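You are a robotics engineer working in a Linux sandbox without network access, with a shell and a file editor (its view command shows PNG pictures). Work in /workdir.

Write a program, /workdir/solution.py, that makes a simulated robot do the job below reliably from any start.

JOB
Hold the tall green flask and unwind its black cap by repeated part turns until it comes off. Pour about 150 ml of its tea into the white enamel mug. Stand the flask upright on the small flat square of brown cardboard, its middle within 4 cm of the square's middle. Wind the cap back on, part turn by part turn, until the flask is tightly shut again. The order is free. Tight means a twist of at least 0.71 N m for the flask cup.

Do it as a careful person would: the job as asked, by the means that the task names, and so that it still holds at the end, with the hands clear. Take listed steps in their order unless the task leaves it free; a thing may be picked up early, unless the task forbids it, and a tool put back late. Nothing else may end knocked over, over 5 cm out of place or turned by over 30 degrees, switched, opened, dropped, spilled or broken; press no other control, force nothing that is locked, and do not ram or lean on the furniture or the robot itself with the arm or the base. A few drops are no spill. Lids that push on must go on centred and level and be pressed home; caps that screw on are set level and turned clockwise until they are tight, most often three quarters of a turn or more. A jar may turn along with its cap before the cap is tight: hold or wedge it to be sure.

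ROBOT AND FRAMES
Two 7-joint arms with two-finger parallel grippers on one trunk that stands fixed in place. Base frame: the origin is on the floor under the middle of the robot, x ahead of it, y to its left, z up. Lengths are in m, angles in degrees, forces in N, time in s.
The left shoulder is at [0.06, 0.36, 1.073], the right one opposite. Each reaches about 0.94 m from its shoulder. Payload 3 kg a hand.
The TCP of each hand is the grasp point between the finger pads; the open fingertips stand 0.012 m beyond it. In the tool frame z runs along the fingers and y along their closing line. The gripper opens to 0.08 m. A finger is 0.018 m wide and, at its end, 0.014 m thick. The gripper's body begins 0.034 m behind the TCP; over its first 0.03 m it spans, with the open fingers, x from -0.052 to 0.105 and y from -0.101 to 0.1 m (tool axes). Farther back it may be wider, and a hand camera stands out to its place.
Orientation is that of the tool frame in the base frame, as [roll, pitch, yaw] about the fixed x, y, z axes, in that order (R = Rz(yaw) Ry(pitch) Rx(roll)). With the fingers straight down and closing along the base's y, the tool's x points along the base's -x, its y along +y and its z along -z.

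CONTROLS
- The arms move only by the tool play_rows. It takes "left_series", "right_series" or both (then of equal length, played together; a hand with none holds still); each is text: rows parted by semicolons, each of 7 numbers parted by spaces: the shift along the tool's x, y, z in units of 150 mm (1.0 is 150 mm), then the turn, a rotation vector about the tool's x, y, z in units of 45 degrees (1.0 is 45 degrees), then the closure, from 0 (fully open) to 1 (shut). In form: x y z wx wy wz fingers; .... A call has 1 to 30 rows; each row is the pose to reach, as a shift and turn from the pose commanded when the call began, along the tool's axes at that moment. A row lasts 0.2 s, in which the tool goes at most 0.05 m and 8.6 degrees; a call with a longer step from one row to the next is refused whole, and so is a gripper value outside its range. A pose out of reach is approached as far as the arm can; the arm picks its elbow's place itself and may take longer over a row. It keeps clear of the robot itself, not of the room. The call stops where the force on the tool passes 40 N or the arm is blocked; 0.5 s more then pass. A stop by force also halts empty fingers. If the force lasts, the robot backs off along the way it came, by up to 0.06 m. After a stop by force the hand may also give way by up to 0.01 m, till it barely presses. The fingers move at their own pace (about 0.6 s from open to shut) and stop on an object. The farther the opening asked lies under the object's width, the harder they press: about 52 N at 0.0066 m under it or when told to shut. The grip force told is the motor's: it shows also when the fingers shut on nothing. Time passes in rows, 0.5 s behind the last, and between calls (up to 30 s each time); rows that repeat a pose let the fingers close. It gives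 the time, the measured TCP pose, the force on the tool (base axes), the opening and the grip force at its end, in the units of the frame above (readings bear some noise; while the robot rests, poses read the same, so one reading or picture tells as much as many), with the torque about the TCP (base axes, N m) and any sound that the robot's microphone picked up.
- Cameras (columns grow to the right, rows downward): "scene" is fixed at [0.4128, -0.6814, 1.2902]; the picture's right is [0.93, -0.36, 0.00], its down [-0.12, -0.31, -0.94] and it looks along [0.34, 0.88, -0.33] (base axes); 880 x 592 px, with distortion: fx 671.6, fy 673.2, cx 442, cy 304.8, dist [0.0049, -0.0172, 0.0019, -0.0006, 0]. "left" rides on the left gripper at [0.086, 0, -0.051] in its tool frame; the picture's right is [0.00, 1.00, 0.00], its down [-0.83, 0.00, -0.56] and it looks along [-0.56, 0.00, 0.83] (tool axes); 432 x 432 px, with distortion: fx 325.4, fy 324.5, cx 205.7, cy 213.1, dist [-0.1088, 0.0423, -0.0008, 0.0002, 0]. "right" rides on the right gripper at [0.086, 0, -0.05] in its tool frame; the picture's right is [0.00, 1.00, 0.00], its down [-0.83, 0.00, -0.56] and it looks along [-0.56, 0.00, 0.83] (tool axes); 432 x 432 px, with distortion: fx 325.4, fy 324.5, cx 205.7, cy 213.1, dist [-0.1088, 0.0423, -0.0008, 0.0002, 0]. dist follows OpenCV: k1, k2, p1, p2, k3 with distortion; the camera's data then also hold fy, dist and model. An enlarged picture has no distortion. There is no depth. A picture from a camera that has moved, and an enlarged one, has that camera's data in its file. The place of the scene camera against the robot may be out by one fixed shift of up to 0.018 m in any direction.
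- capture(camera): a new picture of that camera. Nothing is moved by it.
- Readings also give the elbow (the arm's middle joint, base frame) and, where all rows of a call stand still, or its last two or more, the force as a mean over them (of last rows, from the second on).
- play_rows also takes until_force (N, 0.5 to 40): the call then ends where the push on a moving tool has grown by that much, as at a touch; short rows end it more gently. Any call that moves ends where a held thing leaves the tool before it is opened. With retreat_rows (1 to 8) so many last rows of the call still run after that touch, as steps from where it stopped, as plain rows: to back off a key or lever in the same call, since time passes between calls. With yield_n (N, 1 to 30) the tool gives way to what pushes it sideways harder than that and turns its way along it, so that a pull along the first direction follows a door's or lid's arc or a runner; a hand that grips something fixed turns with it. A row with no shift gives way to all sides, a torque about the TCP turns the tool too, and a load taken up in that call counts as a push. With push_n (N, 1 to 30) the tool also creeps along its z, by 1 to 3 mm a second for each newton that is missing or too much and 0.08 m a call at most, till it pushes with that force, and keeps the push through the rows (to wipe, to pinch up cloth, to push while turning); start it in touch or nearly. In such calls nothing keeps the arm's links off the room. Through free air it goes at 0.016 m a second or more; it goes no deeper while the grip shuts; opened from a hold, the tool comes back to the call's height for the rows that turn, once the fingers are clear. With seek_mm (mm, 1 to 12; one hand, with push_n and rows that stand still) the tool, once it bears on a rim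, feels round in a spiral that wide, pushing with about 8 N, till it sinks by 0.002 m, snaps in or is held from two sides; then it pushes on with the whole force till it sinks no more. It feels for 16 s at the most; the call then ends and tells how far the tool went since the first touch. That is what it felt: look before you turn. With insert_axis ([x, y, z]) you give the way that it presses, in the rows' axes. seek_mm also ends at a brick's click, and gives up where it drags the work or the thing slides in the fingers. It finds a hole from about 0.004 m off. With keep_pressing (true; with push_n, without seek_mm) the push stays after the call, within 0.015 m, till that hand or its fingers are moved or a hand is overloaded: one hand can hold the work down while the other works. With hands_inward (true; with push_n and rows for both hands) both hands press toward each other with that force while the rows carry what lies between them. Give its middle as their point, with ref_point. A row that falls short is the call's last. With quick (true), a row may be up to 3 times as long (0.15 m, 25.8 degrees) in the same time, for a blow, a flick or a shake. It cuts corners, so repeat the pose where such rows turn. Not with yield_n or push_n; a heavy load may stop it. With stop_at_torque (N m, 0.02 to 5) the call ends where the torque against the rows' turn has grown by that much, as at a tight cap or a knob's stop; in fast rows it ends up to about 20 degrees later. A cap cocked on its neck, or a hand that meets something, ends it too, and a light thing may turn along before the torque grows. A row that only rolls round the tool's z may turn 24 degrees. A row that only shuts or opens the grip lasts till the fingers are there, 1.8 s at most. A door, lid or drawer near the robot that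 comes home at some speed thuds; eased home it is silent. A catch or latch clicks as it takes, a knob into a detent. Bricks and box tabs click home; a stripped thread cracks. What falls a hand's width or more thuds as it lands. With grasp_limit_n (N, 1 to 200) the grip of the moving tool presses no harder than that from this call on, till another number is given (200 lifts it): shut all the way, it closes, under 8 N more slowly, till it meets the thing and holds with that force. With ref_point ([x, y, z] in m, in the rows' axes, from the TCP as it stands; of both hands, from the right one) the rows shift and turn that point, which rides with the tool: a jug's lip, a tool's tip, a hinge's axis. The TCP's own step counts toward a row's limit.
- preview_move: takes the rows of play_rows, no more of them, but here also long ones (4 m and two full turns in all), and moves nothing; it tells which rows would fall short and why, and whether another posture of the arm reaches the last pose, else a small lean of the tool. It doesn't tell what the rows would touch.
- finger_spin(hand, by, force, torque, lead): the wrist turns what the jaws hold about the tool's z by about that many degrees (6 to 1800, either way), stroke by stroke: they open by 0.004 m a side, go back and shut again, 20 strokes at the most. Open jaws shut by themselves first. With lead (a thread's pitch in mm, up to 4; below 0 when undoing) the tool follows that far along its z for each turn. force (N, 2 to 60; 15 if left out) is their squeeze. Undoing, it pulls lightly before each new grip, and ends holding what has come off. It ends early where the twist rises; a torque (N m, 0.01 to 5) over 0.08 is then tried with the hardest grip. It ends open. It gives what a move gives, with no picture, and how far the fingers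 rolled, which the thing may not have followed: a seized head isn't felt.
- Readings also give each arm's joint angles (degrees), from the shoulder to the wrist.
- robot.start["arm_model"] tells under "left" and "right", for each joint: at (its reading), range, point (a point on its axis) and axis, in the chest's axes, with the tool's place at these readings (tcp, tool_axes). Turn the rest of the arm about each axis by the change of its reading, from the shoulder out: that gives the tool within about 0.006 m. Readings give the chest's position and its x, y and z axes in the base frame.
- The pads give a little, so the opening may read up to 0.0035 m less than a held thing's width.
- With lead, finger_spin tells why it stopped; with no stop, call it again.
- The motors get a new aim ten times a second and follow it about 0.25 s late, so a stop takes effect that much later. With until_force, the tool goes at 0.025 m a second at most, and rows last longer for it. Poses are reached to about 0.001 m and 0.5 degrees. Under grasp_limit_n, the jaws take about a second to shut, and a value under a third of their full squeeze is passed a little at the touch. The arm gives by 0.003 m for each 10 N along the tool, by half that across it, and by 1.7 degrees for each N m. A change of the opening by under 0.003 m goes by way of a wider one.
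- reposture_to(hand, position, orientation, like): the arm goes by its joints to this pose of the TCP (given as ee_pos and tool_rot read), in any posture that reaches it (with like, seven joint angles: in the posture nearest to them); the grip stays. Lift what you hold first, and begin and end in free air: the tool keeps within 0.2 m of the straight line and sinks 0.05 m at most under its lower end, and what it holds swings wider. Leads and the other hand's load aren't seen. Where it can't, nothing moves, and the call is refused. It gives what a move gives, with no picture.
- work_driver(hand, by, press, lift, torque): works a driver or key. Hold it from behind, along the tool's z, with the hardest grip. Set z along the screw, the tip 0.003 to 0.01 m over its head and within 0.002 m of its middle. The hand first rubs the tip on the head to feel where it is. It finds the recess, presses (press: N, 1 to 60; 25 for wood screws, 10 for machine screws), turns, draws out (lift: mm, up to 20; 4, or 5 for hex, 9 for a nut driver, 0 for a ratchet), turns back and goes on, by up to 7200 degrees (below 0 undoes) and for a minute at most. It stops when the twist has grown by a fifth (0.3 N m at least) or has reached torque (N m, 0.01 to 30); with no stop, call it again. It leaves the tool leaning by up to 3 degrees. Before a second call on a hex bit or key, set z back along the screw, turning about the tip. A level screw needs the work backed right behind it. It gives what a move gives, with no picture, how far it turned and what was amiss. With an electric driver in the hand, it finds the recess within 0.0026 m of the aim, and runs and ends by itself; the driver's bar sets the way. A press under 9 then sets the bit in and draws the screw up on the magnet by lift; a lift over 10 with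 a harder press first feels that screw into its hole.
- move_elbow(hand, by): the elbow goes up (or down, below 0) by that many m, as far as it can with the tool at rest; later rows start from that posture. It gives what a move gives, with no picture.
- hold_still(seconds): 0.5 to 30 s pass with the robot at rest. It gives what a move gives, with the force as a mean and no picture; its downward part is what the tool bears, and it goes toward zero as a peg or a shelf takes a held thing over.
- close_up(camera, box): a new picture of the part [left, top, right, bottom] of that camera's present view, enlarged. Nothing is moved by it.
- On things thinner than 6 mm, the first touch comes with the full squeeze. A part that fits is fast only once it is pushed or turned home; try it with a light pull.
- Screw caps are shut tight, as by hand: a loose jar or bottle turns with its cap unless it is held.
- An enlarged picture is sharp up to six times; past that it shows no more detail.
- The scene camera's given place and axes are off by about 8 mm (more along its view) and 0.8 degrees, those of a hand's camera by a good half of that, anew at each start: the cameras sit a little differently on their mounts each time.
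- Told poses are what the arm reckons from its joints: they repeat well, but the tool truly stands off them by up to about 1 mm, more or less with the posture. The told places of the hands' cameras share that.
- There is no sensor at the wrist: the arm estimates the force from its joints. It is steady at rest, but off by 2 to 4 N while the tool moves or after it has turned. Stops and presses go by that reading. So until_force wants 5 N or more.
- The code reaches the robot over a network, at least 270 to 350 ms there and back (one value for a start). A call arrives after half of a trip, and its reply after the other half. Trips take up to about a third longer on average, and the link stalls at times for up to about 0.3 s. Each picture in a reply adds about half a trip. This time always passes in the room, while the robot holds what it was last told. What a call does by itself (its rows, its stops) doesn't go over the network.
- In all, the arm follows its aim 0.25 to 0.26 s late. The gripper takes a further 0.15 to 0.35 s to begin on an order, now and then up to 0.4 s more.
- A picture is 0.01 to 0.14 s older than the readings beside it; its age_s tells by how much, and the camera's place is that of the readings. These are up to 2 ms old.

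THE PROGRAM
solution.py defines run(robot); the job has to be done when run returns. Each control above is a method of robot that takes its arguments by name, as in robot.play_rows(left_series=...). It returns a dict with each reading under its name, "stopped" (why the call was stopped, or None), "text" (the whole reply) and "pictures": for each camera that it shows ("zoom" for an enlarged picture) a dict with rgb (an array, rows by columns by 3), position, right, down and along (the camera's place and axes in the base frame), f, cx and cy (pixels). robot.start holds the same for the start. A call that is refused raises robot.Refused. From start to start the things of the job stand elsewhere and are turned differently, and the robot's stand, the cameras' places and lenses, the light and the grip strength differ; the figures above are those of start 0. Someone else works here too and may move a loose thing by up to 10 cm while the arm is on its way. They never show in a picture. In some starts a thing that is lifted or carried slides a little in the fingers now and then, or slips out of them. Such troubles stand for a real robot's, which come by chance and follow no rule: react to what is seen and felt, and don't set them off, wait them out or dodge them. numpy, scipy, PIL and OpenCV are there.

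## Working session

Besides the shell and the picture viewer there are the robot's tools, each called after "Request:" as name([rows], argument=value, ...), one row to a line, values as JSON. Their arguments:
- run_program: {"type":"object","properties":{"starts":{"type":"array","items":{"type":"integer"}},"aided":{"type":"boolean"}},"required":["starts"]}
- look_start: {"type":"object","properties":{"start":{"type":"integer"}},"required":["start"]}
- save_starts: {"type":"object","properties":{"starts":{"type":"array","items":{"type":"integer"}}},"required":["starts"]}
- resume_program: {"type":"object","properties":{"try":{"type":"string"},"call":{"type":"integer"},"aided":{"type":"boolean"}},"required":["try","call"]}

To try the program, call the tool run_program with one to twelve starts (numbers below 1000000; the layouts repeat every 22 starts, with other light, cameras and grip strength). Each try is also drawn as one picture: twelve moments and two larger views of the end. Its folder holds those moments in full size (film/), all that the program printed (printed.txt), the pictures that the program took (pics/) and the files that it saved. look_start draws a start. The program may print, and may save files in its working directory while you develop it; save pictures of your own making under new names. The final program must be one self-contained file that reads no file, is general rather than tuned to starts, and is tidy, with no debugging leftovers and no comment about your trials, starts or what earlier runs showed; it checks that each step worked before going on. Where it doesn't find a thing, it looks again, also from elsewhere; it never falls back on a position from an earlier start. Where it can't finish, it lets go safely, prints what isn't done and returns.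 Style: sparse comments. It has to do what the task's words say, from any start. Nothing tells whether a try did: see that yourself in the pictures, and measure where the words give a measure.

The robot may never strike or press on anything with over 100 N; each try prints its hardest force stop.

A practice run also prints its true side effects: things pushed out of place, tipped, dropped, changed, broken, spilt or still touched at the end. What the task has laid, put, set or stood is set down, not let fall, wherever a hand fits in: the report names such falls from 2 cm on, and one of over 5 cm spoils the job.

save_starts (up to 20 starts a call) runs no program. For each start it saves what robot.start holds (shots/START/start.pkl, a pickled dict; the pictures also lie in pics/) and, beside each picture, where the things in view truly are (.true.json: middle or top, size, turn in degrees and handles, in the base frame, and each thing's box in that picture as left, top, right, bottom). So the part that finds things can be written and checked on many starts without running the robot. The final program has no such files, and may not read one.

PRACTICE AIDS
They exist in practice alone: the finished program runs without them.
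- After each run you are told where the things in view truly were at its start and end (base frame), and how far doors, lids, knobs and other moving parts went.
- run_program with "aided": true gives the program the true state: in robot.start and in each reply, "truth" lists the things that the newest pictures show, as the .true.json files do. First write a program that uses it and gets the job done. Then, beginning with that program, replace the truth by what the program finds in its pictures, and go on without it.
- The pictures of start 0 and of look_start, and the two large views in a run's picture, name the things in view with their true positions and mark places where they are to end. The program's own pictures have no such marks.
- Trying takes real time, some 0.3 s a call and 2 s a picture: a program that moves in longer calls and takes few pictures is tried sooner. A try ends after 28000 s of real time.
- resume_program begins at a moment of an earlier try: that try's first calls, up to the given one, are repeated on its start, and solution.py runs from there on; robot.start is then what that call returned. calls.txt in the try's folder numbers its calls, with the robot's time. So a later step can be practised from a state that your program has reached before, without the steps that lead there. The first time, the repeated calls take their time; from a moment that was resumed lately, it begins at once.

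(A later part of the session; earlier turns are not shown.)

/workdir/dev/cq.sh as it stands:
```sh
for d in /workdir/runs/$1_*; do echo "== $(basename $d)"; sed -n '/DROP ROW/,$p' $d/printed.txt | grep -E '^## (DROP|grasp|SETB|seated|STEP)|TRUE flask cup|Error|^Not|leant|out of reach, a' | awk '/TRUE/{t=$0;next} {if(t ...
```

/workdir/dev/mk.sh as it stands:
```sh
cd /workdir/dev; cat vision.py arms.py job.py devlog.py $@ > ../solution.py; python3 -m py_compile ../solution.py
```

Request:
run_program(starts=[0,2,6,9,10,13,16,18], aided=true)

```text
start 0: the program ran to its end; ended at 164 s after 86 calls; force stops 0; side effects: none; picture: runs/029_start0/film.png
truly, at the start (base frame, m): vacuum flask middle [0.843, 0.012, 0.926], turned -85.0 degrees; enamel mug middle [0.863, -0.085, 0.841], turned 0.0 degrees; cardboard scrap middle [0.708, -0.076, 0.802], turned -62.0 degrees; flask cup middle [0.843, 0.012, 1.032], turned -85.0 degrees
truly, at the end (base frame, m): vacuum flask middle [0.705, -0.077, 0.93], turned -82.0 degrees; enamel mug middle [0.864, -0.086, 0.841], turned 0.0 degrees; cardboard scrap middle [0.707, -0.075, 0.802], turned -62.0 degrees; grey tongue panel middle [0.749, -0.19, 0.801], its own corners [[0.82, -0.216, 0.801], [0.82, -0.164, 0.801], [0.691, -0.156, 0.801], [0.691, -0.224, 0.801]], 100% lying open; grey tongue panel middle [0.75, -0.285, 0.801], its own corners [[0.822, -0.304, 0.801], [0.817, -0.252, 0.801], [0.688, -0.258, 0.801], [0.695, -0.325, 0.801]], 100% lying open; grey tongue panel middle [0.75, -0.38, 0.801], its own corners [[0.824, -0.391, 0.801], [0.813, -0.34, 0.801], [0.685, -0.36, 0.801], [0.699, -0.425, 0.801]], 100% lying open; flask cup middle [0.8, -0.024, 0.833], turned -64.0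 degrees; lot card middle [0.91, -0.15, 0.8], turned -90.0 degrees; open plastic bag middle [0.827, 0.217, 0.824]; kitchen scale tare button middle [0.724, 0.375, 0.819], slid to -0.0 (shut 0.0, open 0.002); right top drawer middle [0.835, -0.33, 0.664], slid to 0.0 (shut 0.0, open 0.33); rubber stamp middle [1.03, -0.195, 0.839], turned -90.0 degrees; ink pad middle [1.01, -0.31, 0.808], turned 0.0 degrees
truly, parts that move: middle top drawer slides from 0 (shut) to 330 (open) mm: 0 at the start, 0 to 0 on the way, 0 at the end; right top drawer slides from 0 (shut) to 330 (open) mm: 0 at the start, 0 to 0 on the way, 0 at the end; kitchen scale tare button slides from 0 (shut) to 2 (open) mm: -0 at the start, -0 to -0 on the way, -0 at the end

start 2: the program ran to its end; ended at 248 s after 152 calls; force stops 0; side effects: flask/cap is still touched; flask/cap was dropped, not set down; picture: runs/029_start2/film.png
truly, at the start (base frame, m): vacuum flask middle [0.837, -0.026, 0.926], turned -177.0 degrees; enamel mug middle [0.813, -0.135, 0.841], turned 0.0 degrees; cardboard scrap middle [0.665, -0.103, 0.802], turned 130.0 degrees; flask cup middle [0.837, -0.026, 1.032], turned -177.0 degrees; kitchen scale tare button middle [0.674, 0.325, 0.819], slid to -0.0 (shut 0.0, open 0.002); open plastic bag middle [0.777, 0.167, 0.824]
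truly, at the end (base frame, m): vacuum flask middle [0.666, -0.103, 0.93], turned -174.0 degrees; enamel mug middle [0.813, -0.135, 0.841], turned 0.0 degrees; cardboard scrap middle [0.673, -0.103, 0.802], turned 128.0 degrees; grey tongue panel middle [0.699, -0.24, 0.801], its own corners [[0.77, -0.266, 0.801], [0.77, -0.214, 0.801], [0.641, -0.206, 0.801], [0.641, -0.274, 0.801]], 100% lying open; grey tongue panel middle [0.7, -0.335, 0.801], its own corners [[0.772, -0.354, 0.801], [0.767, -0.302, 0.801], [0.638, -0.308, 0.801], [0.645, -0.375, 0.801]], 100% lying open; grey tongue panel middle [0.7, -0.43, 0.801], its own corners [[0.774, -0.441, 0.801], [0.763, -0.39, 0.801], [0.635, -0.41, 0.801], [0.649, -0.475, 0.801]], 100% lying open; lot card middle [0.86, -0.2, 0.8], turned -90.0 degrees; kitchen scale tare button middle [0.674, 0.325, 0.819], slid to -0.0 (shut 0.0, open 0.002); open plastic bag middle [0.777, 0.167, 0.824]; right top drawer middle [0.785, -0.38, 0.664], slid to 0.0 (shut 0.0, open 0.33); rubber stamp middle [0.98, -0.245, 0.839], turned -90.0 degrees; ink pad middle [0.96, -0.36, 0.808], turned 0.0 degrees
truly, parts that move: kitchen scale tare button slides from 0 (shut) to 2 (open) mm: -0 at the start, -0 to -0 on the way, -0 at the end; middle top drawer slides from 0 (shut) to 330 (open) mm: 0 at the start, 0 to 0 on the way, 0 at the end; right top drawer slides from 0 (shut) to 330 (open) mm: 0 at the start, 0 to 0 on the way, 0 at the end

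start 6: the program ran to its end; ended at 310 s after 160 calls; force stops 0; side effects: none; picture: runs/029_start6/film.png
truly, at the start (base frame, m): vacuum flask middle [0.9, -0.005, 0.926], turned 133.0 degrees; enamel mug middle [0.863, -0.135, 0.841], turned 0.0 degrees; cardboard scrap middle [0.771, -0.019, 0.802], turned 145.0 degrees
truly, at the end (base frame, m): vacuum flask middle [0.767, -0.02, 0.93], turned 141.0 degrees; enamel mug middle [0.863, -0.135, 0.841], turned 0.0 degrees; cardboard scrap middle [0.772, -0.018, 0.802], turned 144.0 degrees; grey tongue panel middle [0.749, -0.24, 0.801], its own corners [[0.82, -0.266, 0.801], [0.82, -0.214, 0.801], [0.691, -0.206, 0.801], [0.691, -0.274, 0.801]], 100% lying open; grey tongue panel middle [0.75, -0.335, 0.801], its own corners [[0.822, -0.354, 0.801], [0.817, -0.302, 0.801], [0.688, -0.308, 0.801], [0.695, -0.375, 0.801]], 100% lying open; lot card middle [0.91, -0.2, 0.8], turned -90.0 degrees; grey tongue panel middle [0.75, -0.43, 0.801], its own corners [[0.824, -0.441, 0.801], [0.813, -0.39, 0.801], [0.685, -0.41, 0.801], [0.699, -0.475, 0.801]], 100% lying open; kitchen scale tare button middle [0.724, 0.325, 0.819], slid to -0.0 (shut 0.0, open 0.002); open plastic bag middle [0.831, 0.167, 0.823]; middle top drawer middle [0.834, 0.04, 0.664], slid to 0.0 (shut 0.0, open 0.33); kitchen scale middle [0.81, 0.38, 0.809], turned -90.0 degrees; flask cup middle [1.04, 0.059, 0.841], turned 62.0 degrees; ink pad middle [1.01, -0.36, 0.808], turned 0.0 degrees
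truly, parts that move: middle top drawer slides from 0 (shut) to 330 (open) mm: 0 at the start, 0 to 0 on the way, 0 at the end; right top drawer slides from 0 (shut) to 330 (open) mm: 0 at the start, 0 to 0 on the way, 0 at the end; kitchen scale tare button slides from 0 (shut) to 2 (open) mm: -0 at the start, -0 to -0 on the way, -0 at the end

start 9: the program ran to its end; ended at 258 s after 143 calls; force stops 0; side effects: none; picture: runs/029_start9/film.png
truly, at the start (base frame, m): vacuum flask middle [0.623, -0.123, 0.926], turned 151.0 degrees; enamel mug middle [0.763, -0.135, 0.841], turned 0.0 degrees; cardboard scrap middle [0.649, 0.0, 0.802], turned 103.0 degrees; flask cup middle [0.623, -0.123, 1.032], turned 151.0 degrees; open plastic bag middle [0.727, 0.167, 0.824]; kitchen scale tare button middle [0.624, 0.325, 0.819], slid to -0.0 (shut 0.0, open 0.002)
truly, at the end (base frame, m): vacuum flask middle [0.648, -0.006, 0.93], turned 168.0 degrees; enamel mug middle [0.763, -0.135, 0.841], turned 0.0 degrees; cardboard scrap middle [0.65, 0.0, 0.802], turned 103.0 degrees; flask cup middle [0.648, -0.006, 1.036], turned 138.0 degrees; grey tongue panel middle [0.649, -0.24, 0.801], its own corners [[0.72, -0.266, 0.801], [0.72, -0.214, 0.801], [0.591, -0.206, 0.801], [0.591, -0.274, 0.801]], 100% lying open; grey tongue panel middle [0.65, -0.335, 0.801], its own corners [[0.722, -0.354, 0.801], [0.717, -0.302, 0.801], [0.588, -0.308, 0.801], [0.595, -0.375, 0.801]], 100% lying open; lot card middle [0.81, -0.2, 0.8], turned -90.0 degrees; grey tongue panel middle [0.65, -0.43, 0.801], its own corners [[0.724, -0.441, 0.801], [0.713, -0.39, 0.801], [0.585, -0.41, 0.801], [0.599, -0.475, 0.801]], 100% lying open;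 kitchen scale tare button middle [0.624, 0.325, 0.819], slid to -0.0 (shut 0.0, open 0.002); open plastic bag middle [0.728, 0.166, 0.823]; rubber stamp middle [0.93, -0.245, 0.839], turned -90.0 degrees; middle top drawer middle [0.734, 0.04, 0.664], slid to 0.0 (shut 0.0, open 0.33); kitchen scale middle [0.71, 0.38, 0.809], turned -90.0 degrees; right top drawer middle [0.735, -0.38, 0.664], slid to 0.0 (shut 0.0, open 0.33); ink pad middle [0.91, -0.36, 0.808], turned 0.0 degrees
truly, parts that move: kitchen scale tare button slides from 0 (shut) to 2 (open) mm: -0 at the start, -0 to -0 on the way, -0 at the end; right top drawer slides from 0 (shut) to 330 (open) mm: 0 at the start, 0 to 0 on the way, 0 at the end; middle top drawer slides from 0 (shut) to 330 (open) mm: 0 at the start, 0 to 0 on the way, 0 at the end

start 10: the program ran to its end; ended at 263 s after 137 calls; force stops 0; side effects: none; picture: runs/029_start10/film.png
truly, at the start (base frame, m): vacuum flask middle [0.779, -0.022, 0.926], turned -38.0 degrees; enamel mug middle [0.813, -0.135, 0.841], turned 0.0 degrees; cardboard scrap middle [0.654, -0.049, 0.802], turned -16.0 degrees; flask cup middle [0.779, -0.022, 1.032], turned -38.0 degrees; kitchen scale tare button middle [0.674, 0.325, 0.819], slid to -0.0 (shut 0.0, open 0.002)
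truly, at the end (base frame, m): vacuum flask middle [0.66, -0.049, 0.93], turned -40.0 degrees; enamel mug middle [0.813, -0.135, 0.841], turned 0.0 degrees; cardboard scrap middle [0.657, -0.044, 0.802], turned -17.0 degrees; flask cup middle [0.66, -0.049, 1.036], turned -26.0 degrees; grey tongue panel middle [0.699, -0.24, 0.801], its own corners [[0.77, -0.266, 0.801], [0.77, -0.214, 0.801], [0.641, -0.206, 0.801], [0.641, -0.274, 0.801]], 100% lying open; grey tongue panel middle [0.7, -0.335, 0.801], its own corners [[0.772, -0.354, 0.801], [0.767, -0.302, 0.801], [0.638, -0.308, 0.801], [0.645, -0.375, 0.801]], 100% lying open; grey tongue panel middle [0.7, -0.43, 0.801], its own corners [[0.774, -0.441, 0.801], [0.763, -0.39, 0.801], [0.635, -0.41, 0.801], [0.649, -0.475, 0.801]], 100% lying open; lot card middle [0.86, -0.2, 0.8], turned -90.0 degrees; kitchen scale tare button middle [0.674, 0.325, 0.819], slid to -0.0 (shut 0.0, open 0.002); open plastic bag middle [0.777, 0.167, 0.824]; right top drawer middle [0.785, -0.38, 0.664], slid to 0.0 (shut 0.0, open 0.33); middle top drawer middle [0.784, 0.04, 0.664], slid to 0.0 (shut 0.0, open 0.33)
truly, parts that move: kitchen scale tare button slides from 0 (shut) to 2 (open) mm: -0 at the start, -0 to -0 on the way, -0 at the end; middle top drawer slides from 0 (shut) to 330 (open) mm: 0 at the start, 0 to 0 on the way, 0 at the end; right top drawer slides from 0 (shut) to 330 (open) mm: 0 at the start, 0 to 0 on the way, 0 at the end

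start 13: the program ran to its end; ended at 238 s after 126 calls; force stops 0; side effects: flask/cap was dropped, not set down; picture: runs/029_start13/film.png
truly, at the start (base frame, m): vacuum flask middle [0.812, 0.014, 0.926], turned 161.0 degrees; enamel mug middle [0.813, -0.135, 0.841], turned 0.0 degrees; cardboard scrap middle [0.652, -0.106, 0.802], turned -2.0 degrees; flask cup middle [0.812, 0.014, 1.032], turned 161.0 degrees; grey tongue panel middle [0.699, -0.24, 0.801], its own corners [[0.77, -0.266, 0.801], [0.77, -0.214, 0.801], [0.641, -0.206, 0.801], [0.641, -0.274, 0.801]], 100% lying open; grey tongue panel middle [0.7, -0.335, 0.801], its own corners [[0.772, -0.354, 0.801], [0.767, -0.302, 0.801], [0.638, -0.308, 0.801], [0.645, -0.375, 0.801]], 100% lying open; grey tongue panel middle [0.7, -0.43, 0.801], its own corners [[0.774, -0.441, 0.801], [0.763, -0.39, 0.801], [0.635, -0.41, 0.801], [0.649, -0.475, 0.801]], 100% lying open
truly, at the end (base frame, m): vacuum flask middle [0.648, -0.106, 0.93], turned 162.0 degrees; enamel mug middle [0.815, -0.139, 0.841], turned 6.0 degrees; cardboard scrap middle [0.652, -0.106, 0.802], turned -2.0 degrees; grey tongue panel middle [0.699, -0.24, 0.801], its own corners [[0.77, -0.266, 0.801], [0.77, -0.214, 0.801], [0.641, -0.206, 0.801], [0.641, -0.274, 0.801]], 100% lying open; grey tongue panel middle [0.7, -0.335, 0.801], its own corners [[0.772, -0.354, 0.801], [0.767, -0.302, 0.801], [0.638, -0.308, 0.801], [0.645, -0.375, 0.801]], 100% lying open; grey tongue panel middle [0.7, -0.43, 0.801], its own corners [[0.774, -0.441, 0.801], [0.763, -0.39, 0.801], [0.635, -0.41, 0.801], [0.649, -0.475, 0.801]], 100% lying open; lot card middle [0.86, -0.2, 0.8], turned -90.0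 degrees; kitchen scale tare button middle [0.674, 0.325, 0.819], slid to -0.0 (shut 0.0, open 0.002); open plastic bag middle [0.779, 0.184, 0.824]; right top drawer middle [0.785, -0.38, 0.664], slid to 0.0 (shut 0.0, open 0.33); flask cup middle [0.873, 0.042, 0.837], turned -29.0 degrees; rubber stamp middle [0.98, -0.245, 0.839], turned -90.0 degrees
truly, parts that move: middle top drawer slides from 0 (shut) to 330 (open) mm: 0 at the start, 0 to 0 on the way, 0 at the end; right top drawer slides from 0 (shut) to 330 (open) mm: 0 at the start, 0 to 0 on the way, 0 at the end; kitchen scale tare button slides from 0 (shut) to 2 (open) mm: -0 at the start, -0 to -0 on the way, -0 at the end

start 16: the program ran to its end; ended at 228 s after 128 calls; force stops 0; side effects: none; picture: runs/029_start16/film.png
truly, at the start (base frame, m): vacuum flask middle [0.881, -0.02, 0.926], turned -69.0 degrees; enamel mug middle [0.813, -0.135, 0.841], turned 0.0 degrees; cardboard scrap middle [0.711, -0.002, 0.802], turned 74.0 degrees; flask cup middle [0.881, -0.02, 1.032], turned -70.0 degrees; kitchen scale tare button middle [0.674, 0.325, 0.819], slid to -0.0 (shut 0.0, open 0.002); open plastic bag middle [0.777, 0.167, 0.824]
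truly, at the end (base frame, m): vacuum flask middle [0.71, -0.004, 0.93], turned -66.0 degrees; enamel mug middle [0.813, -0.135, 0.841], turned 0.0 degrees; cardboard scrap middle [0.714, -0.001, 0.802], turned 72.0 degrees; flask cup middle [0.71, -0.004, 1.036], turned 54.0 degrees; grey tongue panel middle [0.699, -0.24, 0.801], its own corners [[0.77, -0.266, 0.801], [0.77, -0.214, 0.801], [0.641, -0.206, 0.801], [0.641, -0.274, 0.801]], 100% lying open; grey tongue panel middle [0.7, -0.335, 0.801], its own corners [[0.772, -0.354, 0.801], [0.767, -0.302, 0.801], [0.638, -0.308, 0.801], [0.645, -0.375, 0.801]], 100% lying open; lot card middle [0.86, -0.2, 0.8], turned -90.0 degrees; grey tongue panel middle [0.7, -0.43, 0.801], its own corners [[0.774, -0.441, 0.801], [0.763, -0.39, 0.801], [0.635, -0.41, 0.801], [0.649, -0.475, 0.801]], 100% lying open; kitchen scale tare button middle [0.674, 0.325, 0.819], slid to -0.0 (shut 0.0, open 0.002); open plastic bag middle [0.777, 0.168, 0.82]; rubber stamp middle [0.98, -0.245, 0.839], turned -90.0 degrees; middle top drawer middle [0.784, 0.04, 0.664], slid to 0.0 (shut 0.0, open 0.33); kitchen scale middle [0.76, 0.38, 0.809], turned -90.0 degrees; right top drawer middle [0.785, -0.38, 0.664], slid to 0.0 (shut 0.0, open 0.33); ink pad middle [0.96, -0.36, 0.808], turned 0.0 degrees
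truly, parts that move: kitchen scale tare button slides from 0 (shut) to 2 (open) mm: -0 at the start, -0 to -0 on the way, -0 at the end; middle top drawer slides from 0 (shut) to 330 (open) mm: 0 at the start, 0 to 0 on the way, 0 at the end; right top drawer slides from 0 (shut) to 330 (open) mm: 0 at the start, 0 to 0 on the way, 0 at the end; left top drawer slides from 0 (shut) to 330 (open) mm: 0 at the start, 0 to 0 on the way, 0 at the end

start 18: the program ran to its end; ended at 211 s after 109 calls; force stops 0; side effects: none; picture: runs/029_start18/film.png
truly, at the start (base frame, m): vacuum flask middle [0.646, -0.049, 0.926], turned -2.0 degrees; enamel mug middle [0.763, -0.185, 0.841], turned 0.0 degrees; cardboard scrap middle [0.604, -0.191, 0.802], turned -99.0 degrees; flask cup middle [0.646, -0.049, 1.032], turned -2.0 degrees; kitchen scale tare button middle [0.624, 0.275, 0.819], slid to -0.0 (shut 0.0, open 0.002); open plastic bag middle [0.727, 0.117, 0.824]; grey tongue panel middle [0.649, -0.29, 0.801], its own corners [[0.72, -0.316, 0.801], [0.72, -0.264, 0.801], [0.591, -0.256, 0.801], [0.591, -0.324, 0.801]], 100% lying open
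truly, at the end (base frame, m): vacuum flask middle [0.603, -0.192, 0.93], turned -11.0 degrees; enamel mug middle [0.763, -0.185, 0.841], turned 0.0 degrees; cardboard scrap middle [0.607, -0.191, 0.802], turned -99.0 degrees; flask cup middle [0.603, -0.192, 1.036], turned 160.0 degrees; grey tongue panel middle [0.649, -0.29, 0.801], its own corners [[0.72, -0.316, 0.801], [0.72, -0.264, 0.801], [0.591, -0.256, 0.801], [0.591, -0.324, 0.801]], 100% lying open; grey tongue panel middle [0.65, -0.385, 0.801], its own corners [[0.722, -0.404, 0.801], [0.717, -0.352, 0.801], [0.588, -0.358, 0.801], [0.595, -0.425, 0.801]], 100% lying open; grey tongue panel middle [0.65, -0.48, 0.801], its own corners [[0.724, -0.491, 0.801], [0.713, -0.44, 0.801], [0.585, -0.46, 0.801], [0.599, -0.525, 0.801]], 100% lying open; lot card middle [0.81, -0.25, 0.8], turned -90.0 degrees; open plastic bag middle [0.727, 0.117, 0.824]; kitchen scale tare button middle [0.624, 0.275, 0.819], slid to -0.0 (shut 0.0, open 0.002); right top drawer middle [0.735, -0.43, 0.664], slid to 0.0 (shut 0.0, open 0.33); rubber stamp middle [0.93, -0.295, 0.839], turned -90.0 degrees
truly, parts that move: kitchen scale tare button slides from 0 (shut) to 2 (open) mm: -0 at the start, -0 to -0 on the way, -0 at the end; middle top drawer slides from 0 (shut) to 330 (open) mm: 0 at the start, 0 to 0 on the way, 0 at the end; right top drawer slides from 0 (shut) to 330 (open) mm: 0 at the start, 0 to 0 on the way, 0 at the end
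```

```bash
cd /workdir && sh dev/mk.sh; sh dev/cq.sh 029
```

```text
== 029_start0
DROP ROW 4 5|>fetch_cap| T [0.8, -0.024, 0.833] -64.0 0 |!the cap lies out of reach|>fetch_cap|!the cap lies out of reach|>fetch_cap|!the cap lies out of reach|>fetch_cap|!the cap lies out of reach|>stand|Not done: the flask is not tightly shut.|
== 029_start10
DROP ROW 2 5|>fetch_cap| T [0.799, -0.013, 0.837] 33.0 90 |grasp -100 14.106 210.0|>lay_cap|>fetch_cap| T [0.637, 0.069, 0.837] 92.0 90 |grasp -90 0.0 276.0|>seat_cap|seated 0.0006|>tighten|>stand|
== 029_start13
DROP ROW 4 5|>fetch_cap| T [0.728, -0.04, 0.837] -162.0 90 |grasp -100 10.0 198.0| T [0.852, 0.053, 0.837] -29.0 90 inhand [ 63.6 156.7 275. ]|!the left arm stopped short (stopped in row 10 (left hand): the held thing left the tool; |>fetch_cap| T [0.873, 0.042, 0.837] -29.0 90 |!the cap lies out of reach|>fetch_cap|!the cap lies out of reach|>fetch_cap|!the cap lies out of reach|>stand|Not done: the flask is not tightly shut.|
== 029_start16
DROP ROW 1 15|>fetch_cap| T [0.751, 0.078, 0.834] -22.0 1 |grasp 0 nan 100.0|>seat_cap|seated 0.0498|seated -0.0012|>tighten|>stand|
== 029_start18
DROP ROW 3 5|>fetch_cap| T [0.617, -0.076, 0.837] 40.0 90 |grasp 80 10.0 222.0|>seat_cap|seated 0.0476|seated -0.0026|>tighten|>stand|
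== 029_start2
DROP ROW 3 5|>fetch_cap| T [0.574, -0.053, 0.831] 150.0 45 |!the cap is not to be seen|>fetch_cap|!the cap is not to be seen|>fetch_cap|!the cap is not to be seen|>fetch_cap|!the cap is not to be seen|>stand|Not done: the flask is not tightly shut.|
== 029_start6
DROP ROW 0 14|>fetch_cap| T [1.04, 0.059, 0.841] 62.0 90 |!the cap is not to be seen|>fetch_cap|!the cap is not to be seen|>fetch_cap|!the cap is not to be seen|>fetch_cap|!the cap is not to be seen|>stand|Not done: the flask is not tightly shut.|
== 029_start9
DROP ROW 1 15|>fetch_cap| T [0.732, -0.002, 0.837] -164.0 90 |grasp -90 0.0 192.0|>seat_cap|seated 0.051|seated 0.001|>tighten|>stand|
```

```bash
cd /workdir; ls; ls dev; wc -l dev/*.py solution.py; cat dev/mk.sh
```

```text
__pycache__
dev
pics
runs
shots
solution.py
start0
summ.py
arms.py
arms_v1.py
base.py
br.sh
cal.pkl
capset.py
cp.sh
cq.sh
devlog.py
e1.py
e2.py
e3.py
e4.py
e5.py
e6.py
ed.py
expl.py
job.py
job_v1.py
kin.py
ld.py
mk.sh
mont.py
old_heldcap.py
pr.sh
sl.py
sm.sh
t10.py
t11.py
t12.py
t13.py
t14.py
t15.py
t16.py
t17.py
t18.py
t19.py
t2.py
t3.py
t4.py
t5.py
t6.py
t7.py
t8.py
t9.py
t_det.py
t_feat.py
t_fing.py
v0.py
vision.py
vision_v1.py
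x1.py
x2.py
x3.py
x4.py
x5.py
   174 dev/arms.py
   122 dev/arms_v1.py
   119 dev/base.py
    20 dev/capset.py
    48 dev/devlog.py
    20 dev/e1.py
    20 dev/e2.py
    25 dev/e3.py
    19 dev/e4.py
    37 dev/e5.py
    14 dev/e6.py
    10 dev/ed.py
    18 dev/expl.py
   602 dev/job.py
   383 dev/job_v1.py
    44 dev/kin.py
    25 dev/ld.py
    13 dev/mont.py
    20 dev/old_heldcap.py
    16 dev/sl.py
    10 dev/t10.py
    23 dev/t11.py
    30 dev/t12.py
    15 dev/t13.py
    33 dev/t14.py
    21 dev/t15.py
    23 dev/t16.py
    17 dev/t17.py
    12 dev/t18.py
    31 dev/t19.py
    13 dev/t2.py
     7 dev/t3.py
    20 dev/t4.py
    17 dev/t5.py
    31 dev/t6.py
    16 dev/t7.py
    21 dev/t8.py
     7 dev/t9.py
    14 dev/t_det.py
    13 dev/t_feat.py
    48 dev/t_fing.py
    75 dev/v0.py
   416 dev/vision.py
   344 dev/vision_v1.py
     8 dev/x1.py
    14 dev/x2.py
    20 dev/x3.py
    17 dev/x4.py
    19 dev/x5.py
  1240 solution.py
  4324 total
cd /workdir/dev; cat vision.py arms.py job.py devlog.py $@ > ../solution.py; python3 -m py_compile ../solution.py
```

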